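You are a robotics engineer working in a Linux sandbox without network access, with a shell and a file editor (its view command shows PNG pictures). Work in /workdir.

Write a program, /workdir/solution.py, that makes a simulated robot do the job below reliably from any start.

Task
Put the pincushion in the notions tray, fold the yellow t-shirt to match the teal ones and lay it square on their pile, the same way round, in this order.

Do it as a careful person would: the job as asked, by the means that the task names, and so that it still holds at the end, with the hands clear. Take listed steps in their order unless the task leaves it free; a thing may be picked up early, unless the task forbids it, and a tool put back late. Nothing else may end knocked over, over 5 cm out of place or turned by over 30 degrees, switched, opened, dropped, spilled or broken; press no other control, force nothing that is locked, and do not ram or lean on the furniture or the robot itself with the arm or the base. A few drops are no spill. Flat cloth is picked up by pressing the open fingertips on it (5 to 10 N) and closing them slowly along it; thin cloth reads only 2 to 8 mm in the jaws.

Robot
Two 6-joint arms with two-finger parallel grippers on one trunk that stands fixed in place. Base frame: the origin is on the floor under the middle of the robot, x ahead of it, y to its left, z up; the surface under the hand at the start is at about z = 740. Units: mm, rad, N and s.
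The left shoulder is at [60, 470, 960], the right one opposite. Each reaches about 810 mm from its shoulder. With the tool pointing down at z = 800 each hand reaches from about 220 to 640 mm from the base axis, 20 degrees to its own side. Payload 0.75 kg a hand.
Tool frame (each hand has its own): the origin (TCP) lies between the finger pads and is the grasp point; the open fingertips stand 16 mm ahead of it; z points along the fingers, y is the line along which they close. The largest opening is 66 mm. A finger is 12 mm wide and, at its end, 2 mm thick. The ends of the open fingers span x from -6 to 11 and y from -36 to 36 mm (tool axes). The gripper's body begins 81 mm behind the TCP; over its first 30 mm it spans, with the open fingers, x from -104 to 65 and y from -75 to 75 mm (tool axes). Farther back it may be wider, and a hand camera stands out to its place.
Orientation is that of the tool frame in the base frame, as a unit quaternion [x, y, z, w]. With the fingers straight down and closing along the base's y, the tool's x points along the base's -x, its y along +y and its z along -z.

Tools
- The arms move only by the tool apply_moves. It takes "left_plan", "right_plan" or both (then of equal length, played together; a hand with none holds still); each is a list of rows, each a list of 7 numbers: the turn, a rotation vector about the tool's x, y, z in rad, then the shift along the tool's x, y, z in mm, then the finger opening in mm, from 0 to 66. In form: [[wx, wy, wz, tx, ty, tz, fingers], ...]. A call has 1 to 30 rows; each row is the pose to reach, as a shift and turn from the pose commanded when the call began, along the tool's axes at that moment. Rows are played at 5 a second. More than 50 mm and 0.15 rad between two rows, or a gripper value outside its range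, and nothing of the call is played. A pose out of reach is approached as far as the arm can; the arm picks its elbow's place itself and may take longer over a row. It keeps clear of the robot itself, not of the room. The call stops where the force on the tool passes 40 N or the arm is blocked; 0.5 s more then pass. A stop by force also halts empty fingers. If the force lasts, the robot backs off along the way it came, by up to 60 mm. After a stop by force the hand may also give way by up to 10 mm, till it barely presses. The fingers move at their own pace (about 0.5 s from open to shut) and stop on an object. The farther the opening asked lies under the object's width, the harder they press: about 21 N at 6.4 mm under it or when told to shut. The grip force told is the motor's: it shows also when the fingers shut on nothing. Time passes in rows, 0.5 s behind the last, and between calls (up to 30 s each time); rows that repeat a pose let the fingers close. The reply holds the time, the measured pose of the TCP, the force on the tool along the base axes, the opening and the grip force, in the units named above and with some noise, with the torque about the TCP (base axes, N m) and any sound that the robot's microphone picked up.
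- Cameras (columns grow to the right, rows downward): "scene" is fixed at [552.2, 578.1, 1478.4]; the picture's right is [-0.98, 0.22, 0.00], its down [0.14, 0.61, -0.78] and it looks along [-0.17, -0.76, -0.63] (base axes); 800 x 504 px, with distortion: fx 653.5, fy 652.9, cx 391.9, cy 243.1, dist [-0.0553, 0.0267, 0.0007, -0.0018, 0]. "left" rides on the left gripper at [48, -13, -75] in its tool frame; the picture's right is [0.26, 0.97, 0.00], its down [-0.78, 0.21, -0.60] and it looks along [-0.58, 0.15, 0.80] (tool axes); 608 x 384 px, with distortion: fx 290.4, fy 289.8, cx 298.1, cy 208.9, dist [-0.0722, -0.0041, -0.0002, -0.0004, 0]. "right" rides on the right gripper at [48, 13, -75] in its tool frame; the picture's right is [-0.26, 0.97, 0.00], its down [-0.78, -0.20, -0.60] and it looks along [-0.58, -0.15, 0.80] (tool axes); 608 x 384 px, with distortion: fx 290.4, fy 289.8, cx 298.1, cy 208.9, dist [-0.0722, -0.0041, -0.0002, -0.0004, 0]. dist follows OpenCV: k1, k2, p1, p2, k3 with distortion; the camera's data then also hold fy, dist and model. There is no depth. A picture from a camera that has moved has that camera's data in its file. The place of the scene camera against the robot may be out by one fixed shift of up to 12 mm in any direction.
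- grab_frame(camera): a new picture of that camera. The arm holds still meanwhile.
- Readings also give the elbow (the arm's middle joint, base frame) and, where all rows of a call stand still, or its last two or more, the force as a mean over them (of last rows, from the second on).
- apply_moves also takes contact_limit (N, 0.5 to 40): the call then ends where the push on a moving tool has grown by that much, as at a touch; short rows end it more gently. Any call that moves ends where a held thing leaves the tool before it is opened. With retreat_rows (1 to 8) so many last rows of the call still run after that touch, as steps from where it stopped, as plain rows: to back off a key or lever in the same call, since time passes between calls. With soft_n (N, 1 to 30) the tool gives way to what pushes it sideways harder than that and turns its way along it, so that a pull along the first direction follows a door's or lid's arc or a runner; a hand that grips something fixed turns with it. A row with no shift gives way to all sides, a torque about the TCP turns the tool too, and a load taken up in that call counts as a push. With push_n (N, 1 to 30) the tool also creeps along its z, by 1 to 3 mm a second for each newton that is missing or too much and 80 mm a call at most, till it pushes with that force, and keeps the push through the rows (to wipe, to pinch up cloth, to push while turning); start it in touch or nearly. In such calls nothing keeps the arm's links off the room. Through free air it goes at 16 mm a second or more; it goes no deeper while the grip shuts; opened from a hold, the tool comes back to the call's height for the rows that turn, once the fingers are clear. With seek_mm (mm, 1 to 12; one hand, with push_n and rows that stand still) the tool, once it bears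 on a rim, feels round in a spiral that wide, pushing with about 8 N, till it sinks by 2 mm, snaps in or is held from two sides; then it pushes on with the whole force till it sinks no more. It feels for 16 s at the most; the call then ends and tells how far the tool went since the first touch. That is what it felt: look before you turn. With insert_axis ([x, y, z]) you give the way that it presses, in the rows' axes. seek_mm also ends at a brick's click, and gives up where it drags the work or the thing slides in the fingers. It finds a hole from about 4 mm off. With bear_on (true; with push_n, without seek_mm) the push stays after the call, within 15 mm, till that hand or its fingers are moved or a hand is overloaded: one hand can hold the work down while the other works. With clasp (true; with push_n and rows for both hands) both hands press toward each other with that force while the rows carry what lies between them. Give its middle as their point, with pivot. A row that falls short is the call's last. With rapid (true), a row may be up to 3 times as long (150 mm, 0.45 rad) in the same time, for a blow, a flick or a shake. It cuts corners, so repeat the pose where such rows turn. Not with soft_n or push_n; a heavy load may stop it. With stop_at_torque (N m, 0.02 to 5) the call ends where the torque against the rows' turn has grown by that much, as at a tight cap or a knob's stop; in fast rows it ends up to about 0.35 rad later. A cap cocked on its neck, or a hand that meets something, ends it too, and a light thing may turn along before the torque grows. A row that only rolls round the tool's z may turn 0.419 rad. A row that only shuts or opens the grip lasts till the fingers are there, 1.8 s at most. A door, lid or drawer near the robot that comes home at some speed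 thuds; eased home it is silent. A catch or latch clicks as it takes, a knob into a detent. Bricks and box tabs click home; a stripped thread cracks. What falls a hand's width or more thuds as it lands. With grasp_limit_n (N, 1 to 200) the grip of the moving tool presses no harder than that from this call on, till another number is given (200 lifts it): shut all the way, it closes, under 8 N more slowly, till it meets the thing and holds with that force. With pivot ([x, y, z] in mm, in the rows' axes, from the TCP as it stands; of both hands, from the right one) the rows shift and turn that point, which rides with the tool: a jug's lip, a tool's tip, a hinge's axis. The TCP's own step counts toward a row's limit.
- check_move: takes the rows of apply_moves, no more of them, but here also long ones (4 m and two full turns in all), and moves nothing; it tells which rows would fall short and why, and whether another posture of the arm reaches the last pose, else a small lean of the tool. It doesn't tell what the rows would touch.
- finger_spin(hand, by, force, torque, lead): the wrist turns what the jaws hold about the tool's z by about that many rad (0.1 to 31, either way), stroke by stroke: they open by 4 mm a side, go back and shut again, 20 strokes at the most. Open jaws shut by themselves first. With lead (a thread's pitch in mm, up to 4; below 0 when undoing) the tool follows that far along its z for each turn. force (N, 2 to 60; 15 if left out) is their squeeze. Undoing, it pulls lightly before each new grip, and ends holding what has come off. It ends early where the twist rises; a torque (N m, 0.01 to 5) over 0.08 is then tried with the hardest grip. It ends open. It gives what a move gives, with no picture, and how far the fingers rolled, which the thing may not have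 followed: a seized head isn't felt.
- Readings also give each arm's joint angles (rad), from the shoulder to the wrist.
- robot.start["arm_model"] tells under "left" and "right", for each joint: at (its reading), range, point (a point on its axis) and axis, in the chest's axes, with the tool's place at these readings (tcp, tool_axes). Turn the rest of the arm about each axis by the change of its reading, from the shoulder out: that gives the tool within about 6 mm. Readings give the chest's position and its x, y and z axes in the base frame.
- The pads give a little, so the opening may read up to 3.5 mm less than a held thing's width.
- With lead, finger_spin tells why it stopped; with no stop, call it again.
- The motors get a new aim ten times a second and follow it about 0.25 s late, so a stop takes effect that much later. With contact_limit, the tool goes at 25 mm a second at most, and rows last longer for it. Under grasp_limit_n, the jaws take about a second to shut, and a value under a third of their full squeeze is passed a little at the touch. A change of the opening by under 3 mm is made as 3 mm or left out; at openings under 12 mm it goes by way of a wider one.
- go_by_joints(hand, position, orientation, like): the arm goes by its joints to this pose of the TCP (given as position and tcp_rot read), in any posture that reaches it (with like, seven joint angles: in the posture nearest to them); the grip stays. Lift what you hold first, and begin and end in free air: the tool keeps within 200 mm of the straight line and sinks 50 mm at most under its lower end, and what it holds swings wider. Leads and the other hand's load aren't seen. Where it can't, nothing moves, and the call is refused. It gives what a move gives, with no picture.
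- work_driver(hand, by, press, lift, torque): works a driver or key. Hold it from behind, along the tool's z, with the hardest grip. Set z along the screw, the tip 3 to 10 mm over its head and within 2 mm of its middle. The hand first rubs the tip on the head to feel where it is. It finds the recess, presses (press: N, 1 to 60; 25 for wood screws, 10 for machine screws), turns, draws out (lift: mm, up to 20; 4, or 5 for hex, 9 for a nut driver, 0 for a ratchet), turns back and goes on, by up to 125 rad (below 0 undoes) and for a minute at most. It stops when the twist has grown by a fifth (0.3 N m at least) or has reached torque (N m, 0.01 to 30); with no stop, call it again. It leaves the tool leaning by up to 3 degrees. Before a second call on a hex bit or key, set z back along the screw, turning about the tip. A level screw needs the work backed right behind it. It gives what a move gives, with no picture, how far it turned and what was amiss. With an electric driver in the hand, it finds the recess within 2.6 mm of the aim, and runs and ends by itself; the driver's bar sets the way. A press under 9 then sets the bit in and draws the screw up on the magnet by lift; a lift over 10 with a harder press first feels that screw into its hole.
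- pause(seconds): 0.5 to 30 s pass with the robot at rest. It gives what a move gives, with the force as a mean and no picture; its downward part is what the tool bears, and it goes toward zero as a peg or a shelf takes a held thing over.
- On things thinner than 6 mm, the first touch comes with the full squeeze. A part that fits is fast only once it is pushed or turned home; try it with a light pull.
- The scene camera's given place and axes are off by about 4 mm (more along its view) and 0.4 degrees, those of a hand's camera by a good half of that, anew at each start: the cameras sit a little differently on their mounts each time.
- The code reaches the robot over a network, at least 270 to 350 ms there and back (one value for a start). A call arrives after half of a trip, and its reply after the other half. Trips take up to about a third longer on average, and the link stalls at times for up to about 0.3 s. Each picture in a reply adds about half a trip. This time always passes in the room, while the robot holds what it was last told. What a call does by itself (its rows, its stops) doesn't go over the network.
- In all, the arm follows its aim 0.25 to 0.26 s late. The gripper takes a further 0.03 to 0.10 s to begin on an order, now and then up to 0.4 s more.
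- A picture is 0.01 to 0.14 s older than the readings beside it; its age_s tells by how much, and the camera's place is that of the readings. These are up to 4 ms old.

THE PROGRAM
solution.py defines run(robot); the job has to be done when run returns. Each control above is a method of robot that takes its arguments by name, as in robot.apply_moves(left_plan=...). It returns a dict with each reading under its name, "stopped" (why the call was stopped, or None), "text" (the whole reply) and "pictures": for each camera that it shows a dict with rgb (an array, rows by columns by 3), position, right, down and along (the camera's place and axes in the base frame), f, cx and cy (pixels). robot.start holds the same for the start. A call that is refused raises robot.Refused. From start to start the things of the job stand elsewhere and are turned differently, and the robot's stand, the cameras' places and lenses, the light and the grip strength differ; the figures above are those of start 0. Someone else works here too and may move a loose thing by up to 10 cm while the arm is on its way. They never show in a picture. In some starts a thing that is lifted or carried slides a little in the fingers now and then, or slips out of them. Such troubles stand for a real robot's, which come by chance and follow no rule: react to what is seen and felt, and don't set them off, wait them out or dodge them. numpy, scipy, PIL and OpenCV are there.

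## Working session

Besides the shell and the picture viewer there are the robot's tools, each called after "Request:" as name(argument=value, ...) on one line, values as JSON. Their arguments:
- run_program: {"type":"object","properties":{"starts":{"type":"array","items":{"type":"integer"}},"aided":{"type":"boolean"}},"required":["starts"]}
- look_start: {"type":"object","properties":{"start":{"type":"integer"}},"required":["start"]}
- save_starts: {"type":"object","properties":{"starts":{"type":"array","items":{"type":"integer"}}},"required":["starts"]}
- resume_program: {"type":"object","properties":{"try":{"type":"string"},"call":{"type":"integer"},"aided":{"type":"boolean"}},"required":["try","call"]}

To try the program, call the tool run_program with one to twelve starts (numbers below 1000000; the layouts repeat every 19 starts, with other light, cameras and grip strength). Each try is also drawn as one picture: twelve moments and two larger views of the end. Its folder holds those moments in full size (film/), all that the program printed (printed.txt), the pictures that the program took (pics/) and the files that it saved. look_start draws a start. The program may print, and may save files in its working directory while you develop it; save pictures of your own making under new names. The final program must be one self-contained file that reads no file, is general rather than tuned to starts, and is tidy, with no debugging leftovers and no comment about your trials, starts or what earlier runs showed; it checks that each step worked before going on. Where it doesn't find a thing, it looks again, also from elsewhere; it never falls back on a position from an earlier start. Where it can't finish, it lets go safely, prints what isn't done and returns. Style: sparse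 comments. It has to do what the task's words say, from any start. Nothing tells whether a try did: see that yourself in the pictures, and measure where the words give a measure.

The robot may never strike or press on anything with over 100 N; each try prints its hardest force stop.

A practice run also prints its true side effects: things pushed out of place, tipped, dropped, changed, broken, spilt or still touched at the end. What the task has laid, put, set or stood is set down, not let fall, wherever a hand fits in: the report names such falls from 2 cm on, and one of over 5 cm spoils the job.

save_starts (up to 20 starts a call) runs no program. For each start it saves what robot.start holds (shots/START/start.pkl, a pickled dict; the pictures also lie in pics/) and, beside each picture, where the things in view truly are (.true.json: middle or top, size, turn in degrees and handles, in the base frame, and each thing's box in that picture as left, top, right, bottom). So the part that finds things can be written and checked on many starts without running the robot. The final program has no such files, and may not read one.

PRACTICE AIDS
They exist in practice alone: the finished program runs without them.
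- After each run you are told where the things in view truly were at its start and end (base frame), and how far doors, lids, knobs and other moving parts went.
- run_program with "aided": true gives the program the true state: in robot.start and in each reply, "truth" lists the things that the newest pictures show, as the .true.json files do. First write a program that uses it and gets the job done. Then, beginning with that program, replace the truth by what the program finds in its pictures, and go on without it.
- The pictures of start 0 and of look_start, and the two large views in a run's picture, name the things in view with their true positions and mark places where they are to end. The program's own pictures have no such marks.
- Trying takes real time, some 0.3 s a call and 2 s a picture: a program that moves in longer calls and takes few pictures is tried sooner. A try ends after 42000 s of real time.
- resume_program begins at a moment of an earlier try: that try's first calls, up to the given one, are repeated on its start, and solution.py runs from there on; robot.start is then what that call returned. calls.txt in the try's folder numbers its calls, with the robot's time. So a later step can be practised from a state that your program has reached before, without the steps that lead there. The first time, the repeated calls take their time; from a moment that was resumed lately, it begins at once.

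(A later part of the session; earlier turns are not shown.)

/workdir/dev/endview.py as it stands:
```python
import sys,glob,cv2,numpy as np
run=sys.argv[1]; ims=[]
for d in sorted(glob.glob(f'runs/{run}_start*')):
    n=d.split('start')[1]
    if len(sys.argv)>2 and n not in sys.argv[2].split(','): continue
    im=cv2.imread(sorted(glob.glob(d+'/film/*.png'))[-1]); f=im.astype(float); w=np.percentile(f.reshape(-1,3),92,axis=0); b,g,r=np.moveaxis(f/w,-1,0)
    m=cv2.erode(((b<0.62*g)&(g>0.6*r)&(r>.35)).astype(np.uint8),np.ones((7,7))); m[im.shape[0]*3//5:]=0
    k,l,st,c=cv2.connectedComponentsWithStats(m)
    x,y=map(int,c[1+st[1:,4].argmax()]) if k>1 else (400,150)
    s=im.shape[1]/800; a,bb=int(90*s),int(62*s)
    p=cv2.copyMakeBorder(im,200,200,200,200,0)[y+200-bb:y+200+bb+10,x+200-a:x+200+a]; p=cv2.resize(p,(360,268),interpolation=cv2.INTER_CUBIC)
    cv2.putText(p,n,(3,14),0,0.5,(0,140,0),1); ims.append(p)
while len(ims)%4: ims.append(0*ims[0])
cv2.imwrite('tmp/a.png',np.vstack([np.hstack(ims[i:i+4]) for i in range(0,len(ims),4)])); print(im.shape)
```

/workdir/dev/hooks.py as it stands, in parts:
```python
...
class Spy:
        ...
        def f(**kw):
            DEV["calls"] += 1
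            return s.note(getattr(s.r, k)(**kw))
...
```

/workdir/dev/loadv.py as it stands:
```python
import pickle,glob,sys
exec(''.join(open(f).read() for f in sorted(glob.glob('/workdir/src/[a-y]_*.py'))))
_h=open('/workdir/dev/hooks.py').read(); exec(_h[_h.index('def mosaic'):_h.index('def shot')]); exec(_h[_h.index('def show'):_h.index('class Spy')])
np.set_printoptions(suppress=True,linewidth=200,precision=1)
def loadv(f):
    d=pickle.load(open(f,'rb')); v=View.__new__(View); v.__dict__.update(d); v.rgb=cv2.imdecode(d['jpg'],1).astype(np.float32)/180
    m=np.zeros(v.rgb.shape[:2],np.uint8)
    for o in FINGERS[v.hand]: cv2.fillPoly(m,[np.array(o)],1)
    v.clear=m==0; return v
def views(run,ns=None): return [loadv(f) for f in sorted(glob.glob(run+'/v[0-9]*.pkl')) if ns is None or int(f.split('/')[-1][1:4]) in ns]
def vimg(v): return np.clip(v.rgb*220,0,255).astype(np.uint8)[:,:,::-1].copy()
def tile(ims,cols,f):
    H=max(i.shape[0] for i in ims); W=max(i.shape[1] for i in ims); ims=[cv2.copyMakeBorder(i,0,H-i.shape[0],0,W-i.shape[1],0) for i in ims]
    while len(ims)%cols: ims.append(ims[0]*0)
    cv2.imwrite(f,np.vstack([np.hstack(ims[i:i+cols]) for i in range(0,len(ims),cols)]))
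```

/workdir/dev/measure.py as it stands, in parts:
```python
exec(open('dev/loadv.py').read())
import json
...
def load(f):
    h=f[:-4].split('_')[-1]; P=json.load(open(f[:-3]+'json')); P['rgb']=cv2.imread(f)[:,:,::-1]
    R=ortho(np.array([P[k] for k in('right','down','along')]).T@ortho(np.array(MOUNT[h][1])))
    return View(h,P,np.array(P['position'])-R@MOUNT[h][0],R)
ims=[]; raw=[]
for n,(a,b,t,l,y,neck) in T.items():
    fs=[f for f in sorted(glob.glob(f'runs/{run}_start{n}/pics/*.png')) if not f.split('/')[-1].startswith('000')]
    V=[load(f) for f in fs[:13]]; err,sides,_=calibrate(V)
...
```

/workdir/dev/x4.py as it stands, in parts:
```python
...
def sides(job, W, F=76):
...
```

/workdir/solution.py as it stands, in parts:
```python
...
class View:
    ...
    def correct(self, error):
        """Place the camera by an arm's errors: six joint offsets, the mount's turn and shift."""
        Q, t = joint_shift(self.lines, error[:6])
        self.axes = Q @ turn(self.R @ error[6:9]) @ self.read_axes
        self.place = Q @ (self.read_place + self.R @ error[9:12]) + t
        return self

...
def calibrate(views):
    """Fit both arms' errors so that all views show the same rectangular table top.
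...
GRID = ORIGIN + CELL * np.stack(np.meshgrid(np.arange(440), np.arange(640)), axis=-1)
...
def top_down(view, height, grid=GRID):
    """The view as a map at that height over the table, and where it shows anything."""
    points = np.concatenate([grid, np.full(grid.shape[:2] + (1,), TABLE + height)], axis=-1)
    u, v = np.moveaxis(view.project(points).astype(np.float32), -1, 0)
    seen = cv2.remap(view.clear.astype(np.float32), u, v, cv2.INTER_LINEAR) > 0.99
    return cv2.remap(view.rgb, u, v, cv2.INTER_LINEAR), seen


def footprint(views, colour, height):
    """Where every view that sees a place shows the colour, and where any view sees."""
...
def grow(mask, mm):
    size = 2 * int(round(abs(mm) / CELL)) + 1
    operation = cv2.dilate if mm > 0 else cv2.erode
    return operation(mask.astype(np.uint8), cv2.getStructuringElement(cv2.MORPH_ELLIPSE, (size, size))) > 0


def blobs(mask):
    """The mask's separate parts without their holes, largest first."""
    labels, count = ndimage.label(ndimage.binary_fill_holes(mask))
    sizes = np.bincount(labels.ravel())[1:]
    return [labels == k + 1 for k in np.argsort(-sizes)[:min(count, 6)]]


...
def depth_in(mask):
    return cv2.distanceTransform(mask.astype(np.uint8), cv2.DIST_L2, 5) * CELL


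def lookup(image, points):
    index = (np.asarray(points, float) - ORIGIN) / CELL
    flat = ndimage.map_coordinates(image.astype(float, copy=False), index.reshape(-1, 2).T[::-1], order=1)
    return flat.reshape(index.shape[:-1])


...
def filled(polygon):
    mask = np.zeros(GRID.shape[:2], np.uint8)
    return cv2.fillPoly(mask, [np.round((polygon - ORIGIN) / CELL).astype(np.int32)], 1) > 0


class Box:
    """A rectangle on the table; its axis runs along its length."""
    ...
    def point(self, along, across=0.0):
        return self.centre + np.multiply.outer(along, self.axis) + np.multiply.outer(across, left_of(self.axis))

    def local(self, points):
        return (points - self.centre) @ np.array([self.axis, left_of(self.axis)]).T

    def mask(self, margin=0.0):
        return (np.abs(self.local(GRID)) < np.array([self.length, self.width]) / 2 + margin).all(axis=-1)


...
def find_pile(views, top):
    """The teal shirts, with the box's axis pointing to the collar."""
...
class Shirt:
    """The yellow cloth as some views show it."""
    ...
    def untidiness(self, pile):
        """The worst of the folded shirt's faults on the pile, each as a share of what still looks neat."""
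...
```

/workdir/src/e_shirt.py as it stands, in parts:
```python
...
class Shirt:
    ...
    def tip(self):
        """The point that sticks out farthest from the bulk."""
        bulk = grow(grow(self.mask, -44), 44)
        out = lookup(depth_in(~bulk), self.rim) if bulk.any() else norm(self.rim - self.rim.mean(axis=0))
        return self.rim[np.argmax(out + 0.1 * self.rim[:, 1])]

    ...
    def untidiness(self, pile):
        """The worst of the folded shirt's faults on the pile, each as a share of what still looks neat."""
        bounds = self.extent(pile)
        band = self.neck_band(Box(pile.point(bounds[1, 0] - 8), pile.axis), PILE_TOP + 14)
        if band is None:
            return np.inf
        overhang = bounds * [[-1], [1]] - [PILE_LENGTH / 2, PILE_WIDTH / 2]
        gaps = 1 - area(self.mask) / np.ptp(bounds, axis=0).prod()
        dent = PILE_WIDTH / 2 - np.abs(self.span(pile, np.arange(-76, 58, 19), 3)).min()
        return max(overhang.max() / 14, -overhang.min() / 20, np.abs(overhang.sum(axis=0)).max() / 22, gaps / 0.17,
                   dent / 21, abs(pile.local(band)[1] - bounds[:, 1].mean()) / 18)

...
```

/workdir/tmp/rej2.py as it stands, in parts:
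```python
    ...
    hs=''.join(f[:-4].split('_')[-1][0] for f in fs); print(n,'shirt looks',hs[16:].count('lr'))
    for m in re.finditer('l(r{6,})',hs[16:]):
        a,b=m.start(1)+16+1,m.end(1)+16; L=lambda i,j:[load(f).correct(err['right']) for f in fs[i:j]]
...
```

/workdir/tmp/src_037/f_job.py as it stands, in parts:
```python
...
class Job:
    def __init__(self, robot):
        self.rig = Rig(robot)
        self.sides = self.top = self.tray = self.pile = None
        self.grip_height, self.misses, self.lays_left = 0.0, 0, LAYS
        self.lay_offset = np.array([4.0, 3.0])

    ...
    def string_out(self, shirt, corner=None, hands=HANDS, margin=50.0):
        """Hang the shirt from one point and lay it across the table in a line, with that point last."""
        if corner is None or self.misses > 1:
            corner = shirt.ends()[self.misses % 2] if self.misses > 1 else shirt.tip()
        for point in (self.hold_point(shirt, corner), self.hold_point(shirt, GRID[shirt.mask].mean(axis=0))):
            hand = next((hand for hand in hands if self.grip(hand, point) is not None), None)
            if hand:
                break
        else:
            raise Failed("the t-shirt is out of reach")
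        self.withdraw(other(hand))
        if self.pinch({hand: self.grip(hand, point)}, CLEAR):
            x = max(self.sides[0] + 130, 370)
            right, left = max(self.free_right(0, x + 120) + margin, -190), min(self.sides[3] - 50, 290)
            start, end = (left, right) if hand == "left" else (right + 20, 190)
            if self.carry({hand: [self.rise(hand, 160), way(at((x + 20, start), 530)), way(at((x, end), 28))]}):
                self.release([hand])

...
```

View /workdir/tmp/b.png

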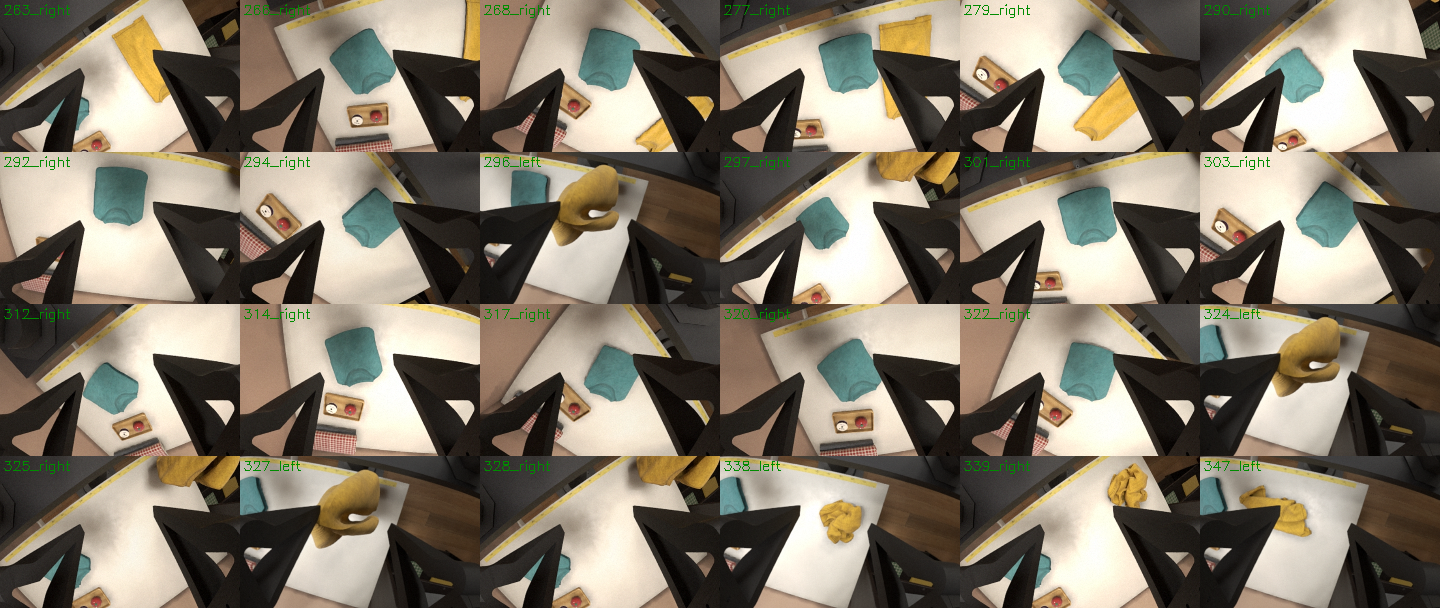

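```bash
cd /workdir && cp solution.py tmp/solution_037.py && python3 - <<'E'
def sub(f,a,b):
    s=open(f).read(); assert s.count(a)==1,(f,a,s.count(a)); open(f,'w').write(s.replace(a,b))
j='src/f_job.py'; e='src/e_shirt.py'
sub(j,"np.array([4.0, 3.0])","np.array([6.0, 3.0])")
sub(j,'''if self.misses > 1 else shirt.tip()
''','''if self.misses > 1 else shirt.tip()
        if self.misses % 4 == 3:
            hands = hands[::-1]
''')
sub(e,'''        return max(overhang.max() / 14, -overhang.min() / 20, np.abs(overhang.sum(axis=0)).max() / 22, gaps / 0.17,
                   dent / 21, abs(pile.local(band)[1] - bounds[:, 1].mean()) / 18)''',
'''        return max((overhang / [14, 10]).max(), -overhang.min() / 14, np.abs(overhang.sum(axis=0)).max() / 22,
                   gaps / 0.17, dent / 21, abs(pile.local(band)[1] - bounds[:, 1].mean()) / 18)''')
E
dev/build.sh clean; rm -rf tmp/src_038; cp -r src tmp/src_038; diff tmp/solution_037.py solution.py; python3 tmp/rej2.py 037 | grep -v looks | awk -F'|' 'NF>1{print $(NF-1)}'; grep -n "fault > 4" solution.py
```

```text
1416 solution.py
777,778c777,778
<         return max(overhang.max() / 14, -overhang.min() / 20, np.abs(overhang.sum(axis=0)).max() / 22, gaps / 0.17,
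<                    dent / 21, abs(pile.local(band)[1] - bounds[:, 1].mean()) / 18)
---
>         return max((overhang / [14, 10]).max(), -overhang.min() / 14, np.abs(overhang.sum(axis=0)).max() / 22,
>                    gaps / 0.17, dent / 21, abs(pile.local(band)[1] - bounds[:, 1].mean()) / 18)
841c841
<         self.lay_offset = np.array([4.0, 3.0])
---
>         self.lay_offset = np.array([6.0, 3.0])
1112a1113,1114
>         if self.misses % 4 == 3:
>             hands = hands[::-1]
   0.89 over b/r/f/l [ 2.  6. 12. -2.] 
   0.64 over b/r/f/l [-3.  0.  3. -1.] 
   0.68 over b/r/f/l [-2.  1. 10.  3.] 
   0.77 over b/r/f/l [2. 6. 6. 6.] 
   0.7 over b/r/f/l [4. 3. 8. 7.] 
   0.6 over b/r/f/l [-7.  1.  8.  6.] 
   1.77 over b/r/f/l [ -4. -13.  25.   3.] 
   0.77 over b/r/f/l [11.  1. -7.  7.] 
   1.04 over b/r/f/l [-2. -1. 13. -6.] 
   1.07 over b/r/f/l [ 7. 11.  2.  5.] 
   0.74 over b/r/f/l [ 6.  6. -6.  4.] 
   1.56 over b/r/f/l [-2.  5.  6.  1.] 
   0.57 over b/r/f/l [-2.  5.  2.  1.] 
   0.7 over b/r/f/l [-2.  3.  0.  7.] 
   0.69 over b/r/f/l [ 7.  7. -5.  6.] 
1368:            if fault > 4:
```

Request:
run_program(starts=[380,381,383,386,389,390,391,392,394,395,397,398])

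```text
start 380: the program ran to its end; ended at 318 s after 138 calls; force stops 0; side effects: none; picture: runs/038_start380/film.png
truly, at the start (base frame, mm): pincushion middle [277.0, 97.0, 756.0], turned -112.0 degrees; notions tray top [617.0, -439.0, 745.0], turned -54.0 degrees; yellow t-shirt middle [506.0, -80.0, 770.0], its own corners (two of the hem, then the upper outer ends) [[451.0, -97.0, 741.0], [463.0, -34.0, 741.0], [487.0, 16.0, 741.0], [551.0, -97.0, 741.0]], the middle of its top edge [494.0, -28.0, 773.0], 22% lying open; folded teal t-shirt middle [393.0, -470.0, 770.0], turned -97.0 degrees; folded teal t-shirt middle [385.0, -476.0, 750.0], turned -100.0 degrees; notions tray middle [617.0, -439.0, 751.0], turned -54.0 degrees; binding reel middle [658.0, -471.0, 753.0], turned -69.0 degrees; fabric bolt middle [800.0, -501.0, 794.0], turned -90.0 degrees
truly, at the end (base frame, mm): pincushion middle [602.0, -414.0, 761.0], turned -176.0 degrees; yellow t-shirt middle [379.0, -463.0, 799.0], its own corners (two of the hem, then the upper outer ends) [[465.0, -445.0, 799.0], [440.0, -503.0, 786.0], [424.0, -458.0, 793.0], [416.0, -494.0, 807.0]], the middle of its top edge [484.0, -479.0, 782.0], 28% lying open; folded teal t-shirt middle [385.0, -468.0, 770.0], turned -100.0 degrees; folded teal t-shirt middle [379.0, -466.0, 750.0], turned -99.0 degrees
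Done: the pincushion is in the tray, and the yellow t-shirt is folded on the pile.

start 381: the program ran to its end; ended at 390 s after 164 calls; force stops 0; side effects: none; picture: runs/038_start381/film.png
truly, at the start (base frame, mm): pincushion middle [306.0, 87.0, 756.0], turned 37.0 degrees; notions tray top [605.0, -369.0, 745.0], turned -76.0 degrees; yellow t-shirt middle [426.0, -86.0, 770.0], its own corners (two of the hem, then the upper outer ends) [[381.0, -121.0, 741.0], [370.0, -58.0, 741.0], [375.0, -3.0, 741.0], [474.0, -87.0, 741.0]], the middle of its top edge [396.0, -43.0, 772.0], 21% lying open; folded teal t-shirt middle [365.0, -385.0, 770.0], turned -70.0 degrees; folded teal t-shirt middle [362.0, -390.0, 750.0], turned -72.0 degrees
truly, at the end (base frame, mm): pincushion middle [594.0, -348.0, 761.0], turned -16.0 degrees; notions tray top [605.0, -369.0, 745.0], turned -76.0 degrees; yellow t-shirt middle [353.0, -387.0, 795.0], its own corners (two of the hem, then the upper outer ends) [[412.0, -287.0, 780.0], [422.0, -392.0, 788.0], [381.0, -369.0, 794.0], [391.0, -388.0, 806.0]], the middle of its top edge [449.0, -362.0, 784.0], 29% lying open; folded teal t-shirt middle [361.0, -386.0, 770.0], turned -72.0 degrees; folded teal t-shirt middle [358.0, -380.0, 750.0], turned -72.0 degrees
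Done: the pincushion is in the tray, and the yellow t-shirt is folded on the pile.

start 383: the program ran to its end; ended at 372 s after 157 calls; force stops 0; side effects: none; picture: runs/038_start383/film.png
truly, at the start (base frame, mm): pincushion middle [307.0, 95.0, 756.0], turned -28.0 degrees; notions tray top [553.0, -401.0, 745.0], turned -57.0 degrees; yellow t-shirt middle [359.0, -178.0, 770.0], its own corners (two of the hem, then the upper outer ends) [[305.0, -195.0, 741.0], [316.0, -132.0, 741.0], [339.0, -83.0, 741.0], [404.0, -195.0, 741.0]], the middle of its top edge [346.0, -127.0, 773.0], 21% lying open; folded teal t-shirt middle [324.0, -542.0, 770.0], turned -81.0 degrees; folded teal t-shirt middle [320.0, -546.0, 750.0], turned -83.0 degrees; notions tray middle [553.0, -401.0, 751.0], turned -57.0 degrees; binding reel middle [593.0, -435.0, 753.0], turned -72.0 degrees
truly, at the end (base frame, mm): pincushion middle [523.0, -393.0, 761.0], turned -86.0 degrees; notions tray top [553.0, -401.0, 745.0], turned -57.0 degrees; yellow t-shirt middle [338.0, -545.0, 798.0], its own corners (two of the hem, then the upper outer ends) [[398.0, -499.0, 783.0], [406.0, -603.0, 791.0], [351.0, -539.0, 799.0], [391.0, -516.0, 788.0]], the middle of its top edge [445.0, -535.0, 780.0], 28% lying open; ball of yarn middle [660.0, 410.0, 1149.0], turned 6.0 degrees
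Done: the pincushion is in the tray, and the yellow t-shirt is folded on the pile.

start 386: the program ran to its end; ended at 1435 s after 551 calls; force stops 0; side effects: none; picture: runs/038_start386/film.png
truly, at the start (base frame, mm): pincushion middle [271.0, 206.0, 756.0], turned -138.0 degrees; notions tray top [606.0, -446.0, 745.0], turned -126.0 degrees; yellow t-shirt middle [382.0, -97.0, 770.0], its own corners (two of the hem, then the upper outer ends) [[332.0, -123.0, 741.0], [332.0, -59.0, 741.0], [346.0, -6.0, 741.0], [429.0, -105.0, 741.0]], the middle of its top edge [361.0, -48.0, 772.0], 22% lying open; folded teal t-shirt middle [363.0, -457.0, 770.0], turned -76.0 degrees; folded teal t-shirt middle [359.0, -462.0, 750.0], turned -79.0 degrees
truly, at the end (base frame, mm): pincushion middle [624.0, -423.0, 761.0], turned 152.0 degrees; notions tray top [607.0, -446.0, 745.0], turned -126.0 degrees; yellow t-shirt middle [353.0, -445.0, 797.0], its own corners (two of the hem, then the upper outer ends) [[417.0, -387.0, 805.0], [414.0, -448.0, 814.0], [400.0, -461.0, 817.0], [406.0, -429.0, 806.0]], the middle of its top edge [454.0, -426.0, 782.0], 28% lying open; folded teal t-shirt middle [362.0, -452.0, 770.0], turned -77.0 degrees; folded teal t-shirt middle [363.0, -444.0, 750.0], turned -78.0 degrees
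Done: the pincushion is in the tray, and the yellow t-shirt is folded on the pile.

start 389: the program ran to its end; ended at 356 s after 151 calls; force stops 0; side effects: none; picture: runs/038_start389/film.png
truly, at the start (base frame, mm): pincushion middle [258.0, 177.0, 756.0], turned 13.0 degrees; notions tray top [617.0, -445.0, 745.0], turned -96.0 degrees; yellow t-shirt middle [476.0, -86.0, 770.0], its own corners (two of the hem, then the upper outer ends) [[424.0, -109.0, 741.0], [429.0, -45.0, 741.0], [448.0, 7.0, 741.0], [522.0, -99.0, 741.0]], the middle of its top edge [459.0, -36.0, 772.0], 21% lying open; folded teal t-shirt middle [391.0, -417.0, 770.0], turned -67.0 degrees; folded teal t-shirt middle [387.0, -422.0, 750.0], turned -70.0 degrees; notions tray middle [617.0, -445.0, 751.0], turned -96.0 degrees; binding reel middle [627.0, -496.0, 753.0], turned -111.0 degrees
truly, at the end (base frame, mm): pincushion middle [618.0, -412.0, 761.0], turned -56.0 degrees; notions tray top [617.0, -445.0, 745.0], turned -96.0 degrees; yellow t-shirt middle [376.0, -418.0, 797.0], its own corners (two of the hem, then the upper outer ends) [[430.0, -324.0, 789.0], [472.0, -425.0, 786.0], [419.0, -411.0, 805.0], [429.0, -408.0, 804.0]], the middle of its top edge [473.0, -399.0, 782.0], 28% lying open; folded teal t-shirt middle [391.0, -415.0, 770.0], turned -69.0 degrees; folded teal t-shirt middle [387.0, -411.0, 750.0], turned -69.0 degrees
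Done: the pincushion is in the tray, and the yellow t-shirt is folded on the pile.

start 390: the program ran to its end; ended at 355 s after 152 calls; force stops 0; side effects: none; picture: runs/038_start390/film.png
truly, at the start (base frame, mm): pincushion middle [362.0, 216.0, 756.0], turned -34.0 degrees; notions tray top [574.0, -350.0, 745.0], turned -75.0 degrees; yellow t-shirt middle [442.0, -6.0, 770.0], its own corners (two of the hem, then the upper outer ends) [[385.0, -7.0, 741.0], [414.0, 50.0, 741.0], [451.0, 91.0, 741.0], [480.0, -35.0, 741.0]], the middle of its top edge [445.0, 47.0, 772.0], 21% lying open; folded teal t-shirt middle [354.0, -443.0, 770.0], turned -100.0 degrees; folded teal t-shirt middle [346.0, -450.0, 750.0], turned -102.0 degrees; notions tray middle [574.0, -350.0, 751.0], turned -75.0 degrees
truly, at the end (base frame, mm): pincushion middle [566.0, -324.0, 761.0], turned -107.0 degrees; notions tray top [574.0, -350.0, 745.0], turned -75.0 degrees; yellow t-shirt middle [345.0, -439.0, 798.0], its own corners (two of the hem, then the upper outer ends) [[425.0, -413.0, 786.0], [401.0, -508.0, 782.0], [379.0, -416.0, 795.0], [380.0, -474.0, 810.0]], the middle of its top edge [439.0, -470.0, 782.0], 29% lying open; folded teal t-shirt middle [354.0, -439.0, 770.0], turned -102.0 degrees; folded teal t-shirt middle [350.0, -437.0, 750.0], turned -102.0 degrees
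Done: the pincushion is in the tray, and the yellow t-shirt is folded on the pile.

start 391: the program ran to its end; ended at 813 s after 324 calls; force stops 0; side effects: none; picture: runs/038_start391/film.png
truly, at the start (base frame, mm): pincushion middle [291.0, 281.0, 756.0], turned -164.0 degrees; notions tray top [558.0, -308.0, 745.0], turned -102.0 degrees; yellow t-shirt middle [370.0, -57.0, 770.0], its own corners (two of the hem, then the upper outer ends) [[317.0, -80.0, 741.0], [322.0, -16.0, 741.0], [340.0, 35.0, 741.0], [416.0, -69.0, 741.0]], the middle of its top edge [351.0, -8.0, 773.0], 22% lying open; folded teal t-shirt middle [299.0, -260.0, 770.0], turned -86.0 degrees; folded teal t-shirt middle [295.0, -267.0, 750.0], turned -89.0 degrees; notions tray middle [558.0, -308.0, 751.0], turned -102.0 degrees
truly, at the end (base frame, mm): pincushion middle [540.0, -304.0, 761.0], turned 120.0 degrees; notions tray top [559.0, -308.0, 745.0], turned -102.0 degrees; yellow t-shirt middle [299.0, -255.0, 795.0], its own corners (two of the hem, then the upper outer ends) [[407.0, -186.0, 792.0], [367.0, -345.0, 800.0], [320.0, -194.0, 798.0], [321.0, -289.0, 798.0]], the middle of its top edge [404.0, -258.0, 783.0], 28% lying open; folded teal t-shirt middle [304.0, -254.0, 770.0], turned -92.0 degrees; folded teal t-shirt middle [303.0, -253.0, 750.0], turned -92.0 degrees
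Done: the pincushion is in the tray, and the yellow t-shirt is folded on the pile.

start 392: the program ran to its end; ended at 339 s after 151 calls; force stops 0; side effects: none; picture: runs/038_start392/film.png
truly, at the start (base frame, mm): pincushion middle [347.0, 258.0, 756.0], turned -101.0 degrees; notions tray top [554.0, -243.0, 745.0], turned -84.0 degrees; yellow t-shirt middle [494.0, 44.0, 770.0], its own corners (two of the hem, then the upper outer ends) [[443.0, 18.0, 741.0], [444.0, 82.0, 741.0], [459.0, 135.0, 741.0], [541.0, 35.0, 741.0]], the middle of its top edge [473.0, 93.0, 773.0], 22% lying open; folded teal t-shirt middle [343.0, -369.0, 770.0], turned -91.0 degrees; notions tray middle [554.0, -243.0, 751.0], turned -84.0 degrees; folded teal t-shirt middle [337.0, -376.0, 750.0], turned -94.0 degrees; binding reel middle [574.0, -291.0, 753.0], turned -99.0 degrees
truly, at the end (base frame, mm): pincushion middle [533.0, -245.0, 761.0], turned -168.0 degrees; notions tray top [554.0, -245.0, 745.0], turned -84.0 degrees; yellow t-shirt middle [329.0, -369.0, 797.0], its own corners (two of the hem, then the upper outer ends) [[410.0, -310.0, 786.0], [396.0, -411.0, 784.0], [375.0, -367.0, 789.0], [383.0, -403.0, 802.0]], the middle of its top edge [430.0, -381.0, 782.0], 29% lying open; folded teal t-shirt middle [344.0, -368.0, 770.0], turned -94.0 degrees; folded teal t-shirt middle [340.0, -366.0, 750.0], turned -94.0 degrees
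Done: the pincushion is in the tray, and the yellow t-shirt is folded on the pile.

start 394: the program ran to its end; ended at 364 s after 161 calls; force stops 0; side effects: none; picture: runs/038_start394/film.png
truly, at the start (base frame, mm): pincushion middle [427.0, 165.0, 756.0], turned -106.0 degrees; notions tray top [609.0, -320.0, 745.0], turned -62.0 degrees; yellow t-shirt middle [494.0, -9.0, 770.0], its own corners (two of the hem, then the upper outer ends) [[439.0, -27.0, 741.0], [449.0, 36.0, 741.0], [471.0, 86.0, 741.0], [539.0, -24.0, 741.0]], the middle of its top edge [479.0, 42.0, 772.0], 22% lying open; folded teal t-shirt middle [375.0, -326.0, 770.0], turned -102.0 degrees; folded teal t-shirt middle [366.0, -332.0, 750.0], turned -104.0 degrees; notions tray middle [609.0, -320.0, 751.0], turned -62.0 degrees
truly, at the end (base frame, mm): pincushion middle [595.0, -292.0, 761.0], turned -177.0 degrees; notions tray top [609.0, -320.0, 745.0], turned -62.0 degrees; yellow t-shirt middle [362.0, -320.0, 797.0], its own corners (two of the hem, then the upper outer ends) [[444.0, -307.0, 785.0], [403.0, -416.0, 789.0], [407.0, -320.0, 796.0], [423.0, -331.0, 800.0]], the middle of its top edge [465.0, -343.0, 782.0], 28% lying open; folded teal t-shirt middle [368.0, -323.0, 770.0], turned -105.0 degrees; folded teal t-shirt middle [363.0, -320.0, 750.0], turned -104.0 degrees
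Done: the pincushion is in the tray, and the yellow t-shirt is folded on the pile.

start 395: the program ran to its end; ended at 362 s after 155 calls; force stops 0; side effects: none; picture: runs/038_start395/film.png
truly, at the start (base frame, mm): pincushion middle [226.0, 223.0, 756.0], turned -90.0 degrees; notions tray top [567.0, -247.0, 745.0], turned -118.0 degrees; yellow t-shirt middle [343.0, -18.0, 770.0], its own corners (two of the hem, then the upper outer ends) [[286.0, -15.0, 741.0], [319.0, 40.0, 741.0], [358.0, 78.0, 741.0], [379.0, -49.0, 741.0]], the middle of its top edge [349.0, 35.0, 772.0], 21% lying open; folded teal t-shirt middle [324.0, -361.0, 770.0], turned -74.0 degrees; folded teal t-shirt middle [320.0, -365.0, 750.0], turned -76.0 degrees; notions tray middle [567.0, -247.0, 751.0], turned -118.0 degrees; binding reel middle [556.0, -299.0, 753.0], turned -133.0 degrees
truly, at the end (base frame, mm): pincushion middle [582.0, -234.0, 761.0], turned -139.0 degrees; notions tray top [567.0, -260.0, 745.0], turned -121.0 degrees; yellow t-shirt middle [311.0, -358.0, 799.0], its own corners (two of the hem, then the upper outer ends) [[355.0, -319.0, 782.0], [371.0, -389.0, 789.0], [359.0, -387.0, 797.0], [356.0, -365.0, 794.0]], the middle of its top edge [414.0, -329.0, 782.0], 30% lying open; folded teal t-shirt middle [320.0, -360.0, 770.0], turned -75.0 degrees; folded teal t-shirt middle [316.0, -356.0, 750.0], turned -75.0 degrees
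Done: the pincushion is in the tray, and the yellow t-shirt is folded on the pile.

start 397: the program ran to its end; ended at 750 s after 316 calls; force stops 0; side effects: none; picture: runs/038_start397/film.png
truly, at the start (base frame, mm): pincushion middle [318.0, 205.0, 756.0], turned 129.0 degrees; notions tray top [559.0, -352.0, 745.0], turned -74.0 degrees; yellow t-shirt middle [360.0, -60.0, 770.0], its own corners (two of the hem, then the upper outer ends) [[306.0, -78.0, 741.0], [316.0, -15.0, 741.0], [339.0, 35.0, 741.0], [405.0, -76.0, 741.0]], the middle of its top edge [346.0, -9.0, 773.0], 21% lying open; folded teal t-shirt middle [314.0, -347.0, 770.0], turned -79.0 degrees; folded teal t-shirt middle [309.0, -352.0, 750.0], turned -81.0 degrees; notions tray middle [559.0, -352.0, 751.0], turned -74.0 degrees
truly, at the end (base frame, mm): pincushion middle [552.0, -332.0, 761.0], turned 62.0 degrees; notions tray top [559.0, -352.0, 745.0], turned -74.0 degrees; yellow t-shirt middle [307.0, -345.0, 800.0], its own corners (two of the hem, then the upper outer ends) [[338.0, -304.0, 786.0], [357.0, -356.0, 782.0], [352.0, -344.0, 799.0], [350.0, -372.0, 801.0]], the middle of its top edge [414.0, -324.0, 784.0], 28% lying open; folded teal t-shirt middle [319.0, -342.0, 770.0], turned -81.0 degrees; folded teal t-shirt middle [327.0, -335.0, 750.0], turned -81.0 degrees
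Done: the pincushion is in the tray, and the yellow t-shirt is folded on the pile.

start 398: the program ran to its end; ended at 376 s after 162 calls; force stops 0; side effects: none; picture: runs/038_start398/film.png
truly, at the start (base frame, mm): pincushion middle [362.0, 185.0, 756.0], turned 24.0 degrees; notions tray top [633.0, -358.0, 745.0], turned -82.0 degrees; yellow t-shirt middle [455.0, -119.0, 770.0], its own corners (two of the hem, then the upper outer ends) [[398.0, -120.0, 741.0], [427.0, -63.0, 741.0], [464.0, -22.0, 741.0], [493.0, -148.0, 741.0]], the middle of its top edge [457.0, -66.0, 772.0], 21% lying open; folded teal t-shirt middle [416.0, -344.0, 770.0], turned -94.0 degrees; folded teal t-shirt middle [409.0, -351.0, 750.0], turned -97.0 degrees; notions tray middle [633.0, -358.0, 751.0], turned -82.0 degrees
truly, at the end (base frame, mm): pincushion middle [628.0, -330.0, 761.0], turned -49.0 degrees; notions tray top [633.0, -358.0, 745.0], turned -82.0 degrees; yellow t-shirt middle [406.0, -336.0, 797.0], its own corners (two of the hem, then the upper outer ends) [[486.0, -321.0, 786.0], [470.0, -392.0, 794.0], [447.0, -354.0, 792.0], [464.0, -349.0, 796.0]], the middle of its top edge [507.0, -347.0, 786.0], 29% lying open; folded teal t-shirt middle [412.0, -344.0, 770.0], turned -98.0 degrees; folded teal t-shirt middle [407.0, -339.0, 750.0], turned -96.0 degrees
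Done: the pincushion is in the tray, and the yellow t-shirt is folded on the pile.
```

```bash
cd /workdir && cmp solution.py runs/038_start398/solution.py && echo "tested file = final file"; cat > tmp/true038.py <<'E'
# 383: no true end pose of the pile was reported; assumed from the shirt
T={380:((393,-470),(385,-476),(385,-468,-100),(379,-466),(379,-463),(484,-479)),
381:((365,-385),(362,-390),(361,-386,-72),(358,-380),(353,-387),(449,-362)),
383:((324,-542),(320,-546),(349,-543,-84),(346,-540),(338,-545),(445,-535)),
386:((363,-457),(359,-462),(362,-452,-77),(363,-444),(353,-445),(454,-426)),
389:((391,-417),(387,-422),(391,-415,-69),(387,-411),(376,-418),(473,-399)),
390:((354,-443),(346,-450),(354,-439,-102),(350,-437),(345,-439),(439,-470)),
391:((299,-260),(295,-267),(304,-254,-92),(303,-253),(299,-255),(404,-258)),
392:((343,-369),(337,-376),(344,-368,-94),(340,-366),(329,-369),(430,-381)),
394:((375,-326),(366,-332),(368,-323,-105),(363,-320),(362,-320),(465,-343)),
395:((324,-361),(320,-365),(320,-360,-75),(316,-356),(311,-358),(414,-329)),
397:((314,-347),(309,-352),(319,-342,-81),(327,-335),(307,-345),(414,-324)),
398:((416,-344),(409,-351),(412,-344,-98),(407,-339),(406,-336),(507,-347))}
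E
python3 tmp/rej2.py 038 2>/dev/null; python3 dev/measure.py 038; python3 dev/endview.py 038
```

```text
tested file = final file
380 shirt looks 7
   0.96 over b/r/f/l [-6. -3. 13. -2.] |
381 shirt looks 9
   1.1 over b/r/f/l [-6. -3.  8. 11.] |   0.67 over b/r/f/l [-4.  1.  6.  1.] |
383 shirt looks 9
   0.89 over b/r/f/l [-6.  7. 12. -7.] |
386 shirt looks 51
   1.3 over b/r/f/l [-8. 13. 18.  3.] |   1.25 over b/r/f/l [-8. 11. 18.  3.] |   1.25 over b/r/f/l [-8.  9. 18.  3.] |   1.25 over b/r/f/l [-8.  9. 18.  3.] |
   0.8 over b/r/f/l [-2. -4.  6.  8.] |   0.62 over b/r/f/l [-2. -6.  8.  2.] |
389 shirt looks 9
   0.72 over b/r/f/l [ 2. -1. -6.  5.] |
390 shirt looks 9
   1.09 over b/r/f/l [-3.  5.  3. -0.] |
391 shirt looks 30
   1.1 over b/r/f/l [-8. 11. 12. -9.] |   0.75 over b/r/f/l [-8.  3. 10. -9.] |
392 shirt looks 9
   0.7 over b/r/f/l [-2.  7. -2.  5.] |
394 shirt looks 9
   1.3 over b/r/f/l [-1.  3. 10. 13.] |   0.85 over b/r/f/l [-0.  3.  9.  4.] |
395 shirt looks 9
   0.9 over b/r/f/l [ 3.  4. 11.  9.] |
397 shirt looks 22
   1.67 over b/r/f/l [-4.  7.  4. 11.] |   1.9 over b/r/f/l [ 0. 19.  0. -3.] |   1.33 over b/r/f/l [ 0.  9. -2.  1.] |   1.39 over b/r/f/l [ 2. 11. -2.  1.] |
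   0.69 over b/r/f/l [-2.  1.  6. -3.] |
398 shirt looks 9
   1.68 over b/r/f/l [-6. -2.  6. 17.] |   0.52 over b/r/f/l [-6.  1.  2.  4.] |
380 bias [-4.  1.] size [206. 178.] over back/right/front/left [-4.  1. 11. -4.] side min 78.0 mid [-7.  4.] neck [99.  6.] pile moved 8 12
381 bias [ 6. -3.] size [199. 184.] over back/right/front/left [-5.  2.  4.  2.] side min 78.0 mid [-8.  2.] neck [91. -4.] pile moved 4 11
383 bias [ 3. -2.] size [204. 173.] over back/right/front/left [ 1. -2.  4. -4.] side min 77.0 mid [-11.  -1.] neck [96. -2.] pile moved 25 27
386 bias [-5.  5.] size [203. 178.] over back/right/front/left [-2. -3.  6.  1.] side min 79.0 mid [-7.  9.] neck [95.  5.] pile moved 5 18
389 bias [5. 0.] size [197. 182.] over back/right/front/left [ 5.  0. -6.  2.] side min 81.0 mid [-15.   3.] neck [ 82. -14.] pile moved 2 11
390 bias [6. 3.] size [199. 187.] over back/right/front/left [ 1. 14. -1. -6.] side min 78.0 mid [-9. -2.] neck [ 90. -13.] pile moved 4 14
391 bias [7. 2.] size [202. 178.] over back/right/front/left [ -4.  12.   7. -14.] side min 70.0 mid [-5. -1.] neck [100.  -1.] pile moved 8 16
392 bias [-6. -0.] size [201. 194.] over back/right/front/left [ 3. 13. -2.  1.] side min 79.0 mid [-15.  -2.] neck [87. -7.] pile moved 1 10
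394 bias [4. 0.] size [210. 187.] over back/right/front/left [3. 3. 8. 4.] side min 81.0 mid [-7.  1.] neck [99.  6.] pile moved 8 12
395 bias [-2.  1.] size [212. 188.] over back/right/front/left [7. 4. 7. 4.] side min 85.0 mid [-8.  4.] neck [99.  6.] pile moved 4 10
397 bias [ 3. -1.] size [205. 169.] over back/right/front/left [-0. -2.  6. -9.] side min 77.0 mid [-12.  -1.] neck [97.  3.] pile moved 7 25
398 bias [5. 4.] size [197. 189.] over back/right/front/left [-2.  2.  0.  7.] side min 84.0 mid [-7.  7.] neck [94. 10.] pile moved 4 12
(400, 640, 3)
```

View /workdir/tmp/b.png

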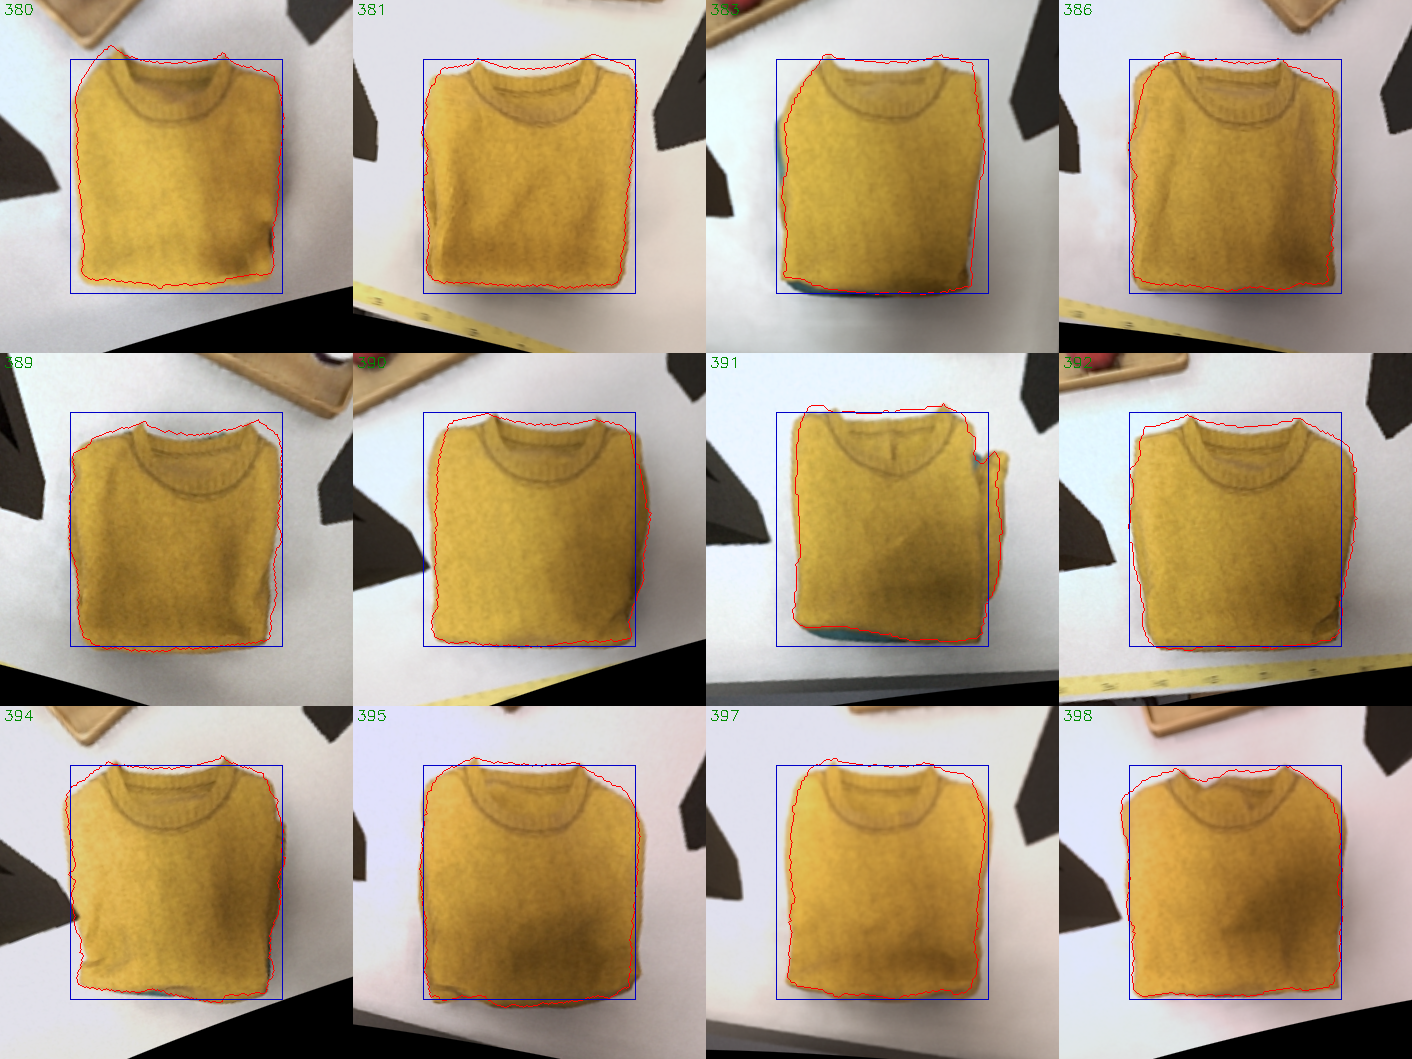

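View /workdir/tmp/a.png

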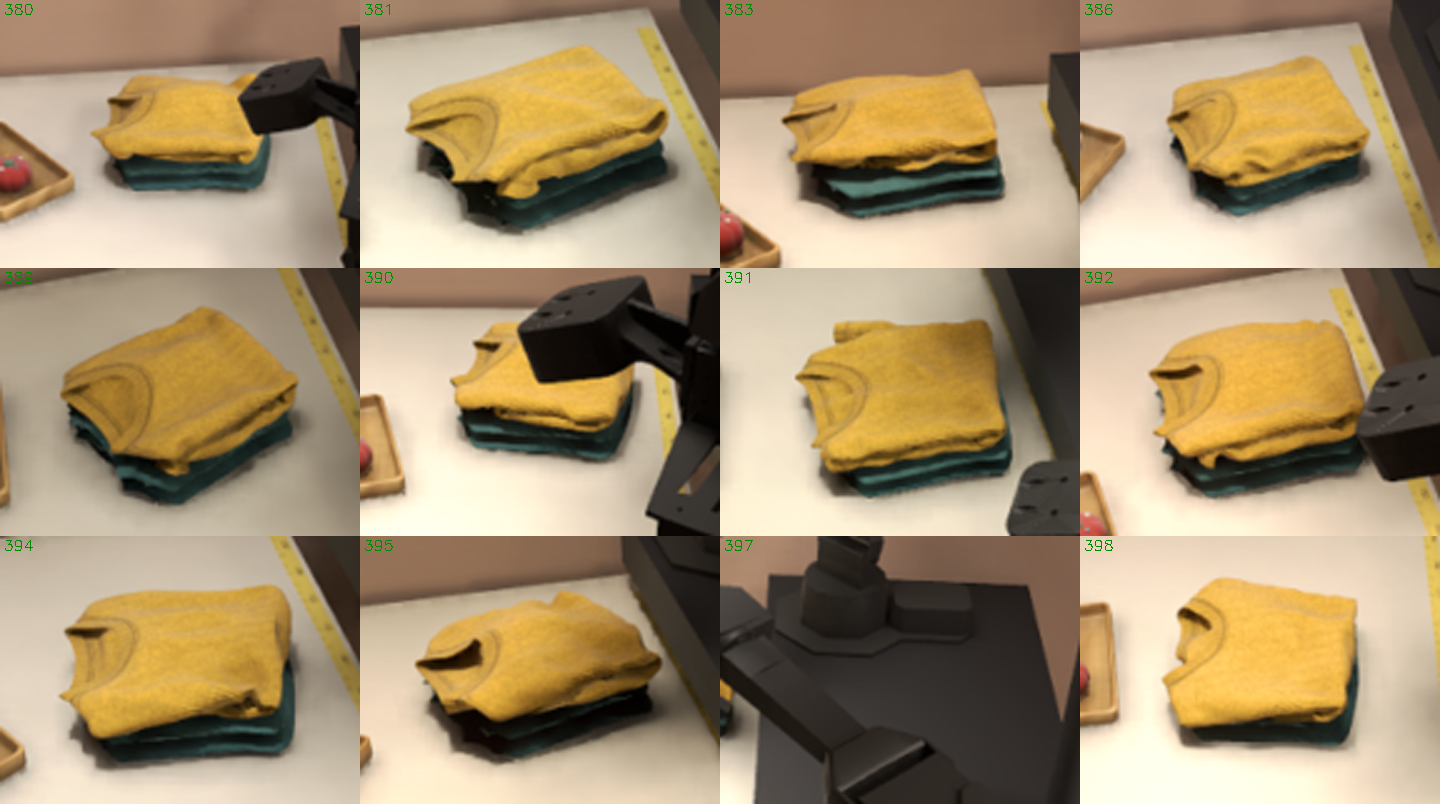

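```bash
cd /workdir && cp solution.py tmp/solution_038.py && cat > tmp/allst.py <<'E'
src=open('dev/measure.py').read(); import re,sys; out=[]
for R_ in ('035','037','038'):
  sys.argv=['x',R_]; exec(src[:src.index('ims=[]; raw')])
  for n in T:
    fs=[f for f in sorted(glob.glob(f'runs/{run}_start{n}/pics/*.png')) if not f.split('/')[-1].startswith('000')]
    V=[load(f) for f in fs[:13]]; err,sides,_=calibrate(V)
    top=((GRID>[sides[0]+3,sides[2]+8])&(GRID<[sides[1]-8,sides[3]-2])).all(axis=-1)
    hs=''.join(f[:-4].split('_')[-1][0] for f in fs)
    for m in re.finditer('l(r{6,})',hs[16:]):
        a,b=m.start(1)+16+1,m.end(1)+16; L=lambda i,j:[load(f).correct(err['right']) for f in fs[i:j]]
        k=a+2; ok=False
        while k+5<=b:
            W=L(k+2,k+5); hull=np.any([footprint(W,is_yellow,h)[0] for h in range(28,77,8)],axis=0); P=find_pile(L(k,k+2),top)
            if P is not None and hull[P.mask(-40)].mean()>.8: ok=True; break
            k+=2
        if not ok: continue
        last=None
        for j in range(k+2,b-2,3):
            W=L(j,j+3); hull=np.any([footprint(W,is_yellow,h)[0] for h in range(28,77,8)],axis=0)
            if not hull[P.mask(-40)].mean()>.8 or j+6>b: break
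            S=Shirt(blobs(grow(grow(hull&top&P.mask(150),-4),2))[0],W); last=(S,W)
        if last:
            S,W=last; g=P.point(*np.meshgrid(np.arange(130,-130,-1.5),np.arange(130,-130,-1.5),indexing='ij'))
            out.append((n,S.mask,vars(P),S.untidiness(P),np.clip(top_down(W[1],55,g)[0]*225,0,255).astype(np.uint8)[:,:,::-1].copy()))
pickle.dump(out,open('tmp/allst.pkl','wb'))
E
python3 tmp/allst.py; cat > tmp/notch.py <<'E'
exec(open('dev/loadv.py').read()); R=[]
for n,m,p,u,im in pickle.load(open('tmp/allst.pkl','rb')):
    s=Shirt(m,[]); P=Box(**p); hull=filled(cv2.convexHull(s.rim.astype(np.float32))[:,0]); d=lookup(depth_in(hull),s.rim)
    k=d[np.abs(P.local(s.rim)[:,1])>66].max(); cv2.polylines(im,[np.int32((130-P.local(s.rim)[:,::-1])/1.5)],True,(0,0,255),1)
    cv2.putText(im,f'{n} u{u:.2f} n{k:.1f}',(2,11),0,.42,(0,110,0),1); R.append((k,im))
R.sort(key=lambda r:-r[0]); tile([r[1] for r in R],8,'tmp/b.png'); print(len(R))
E
python3 tmp/notch.py
```

```text
47
```

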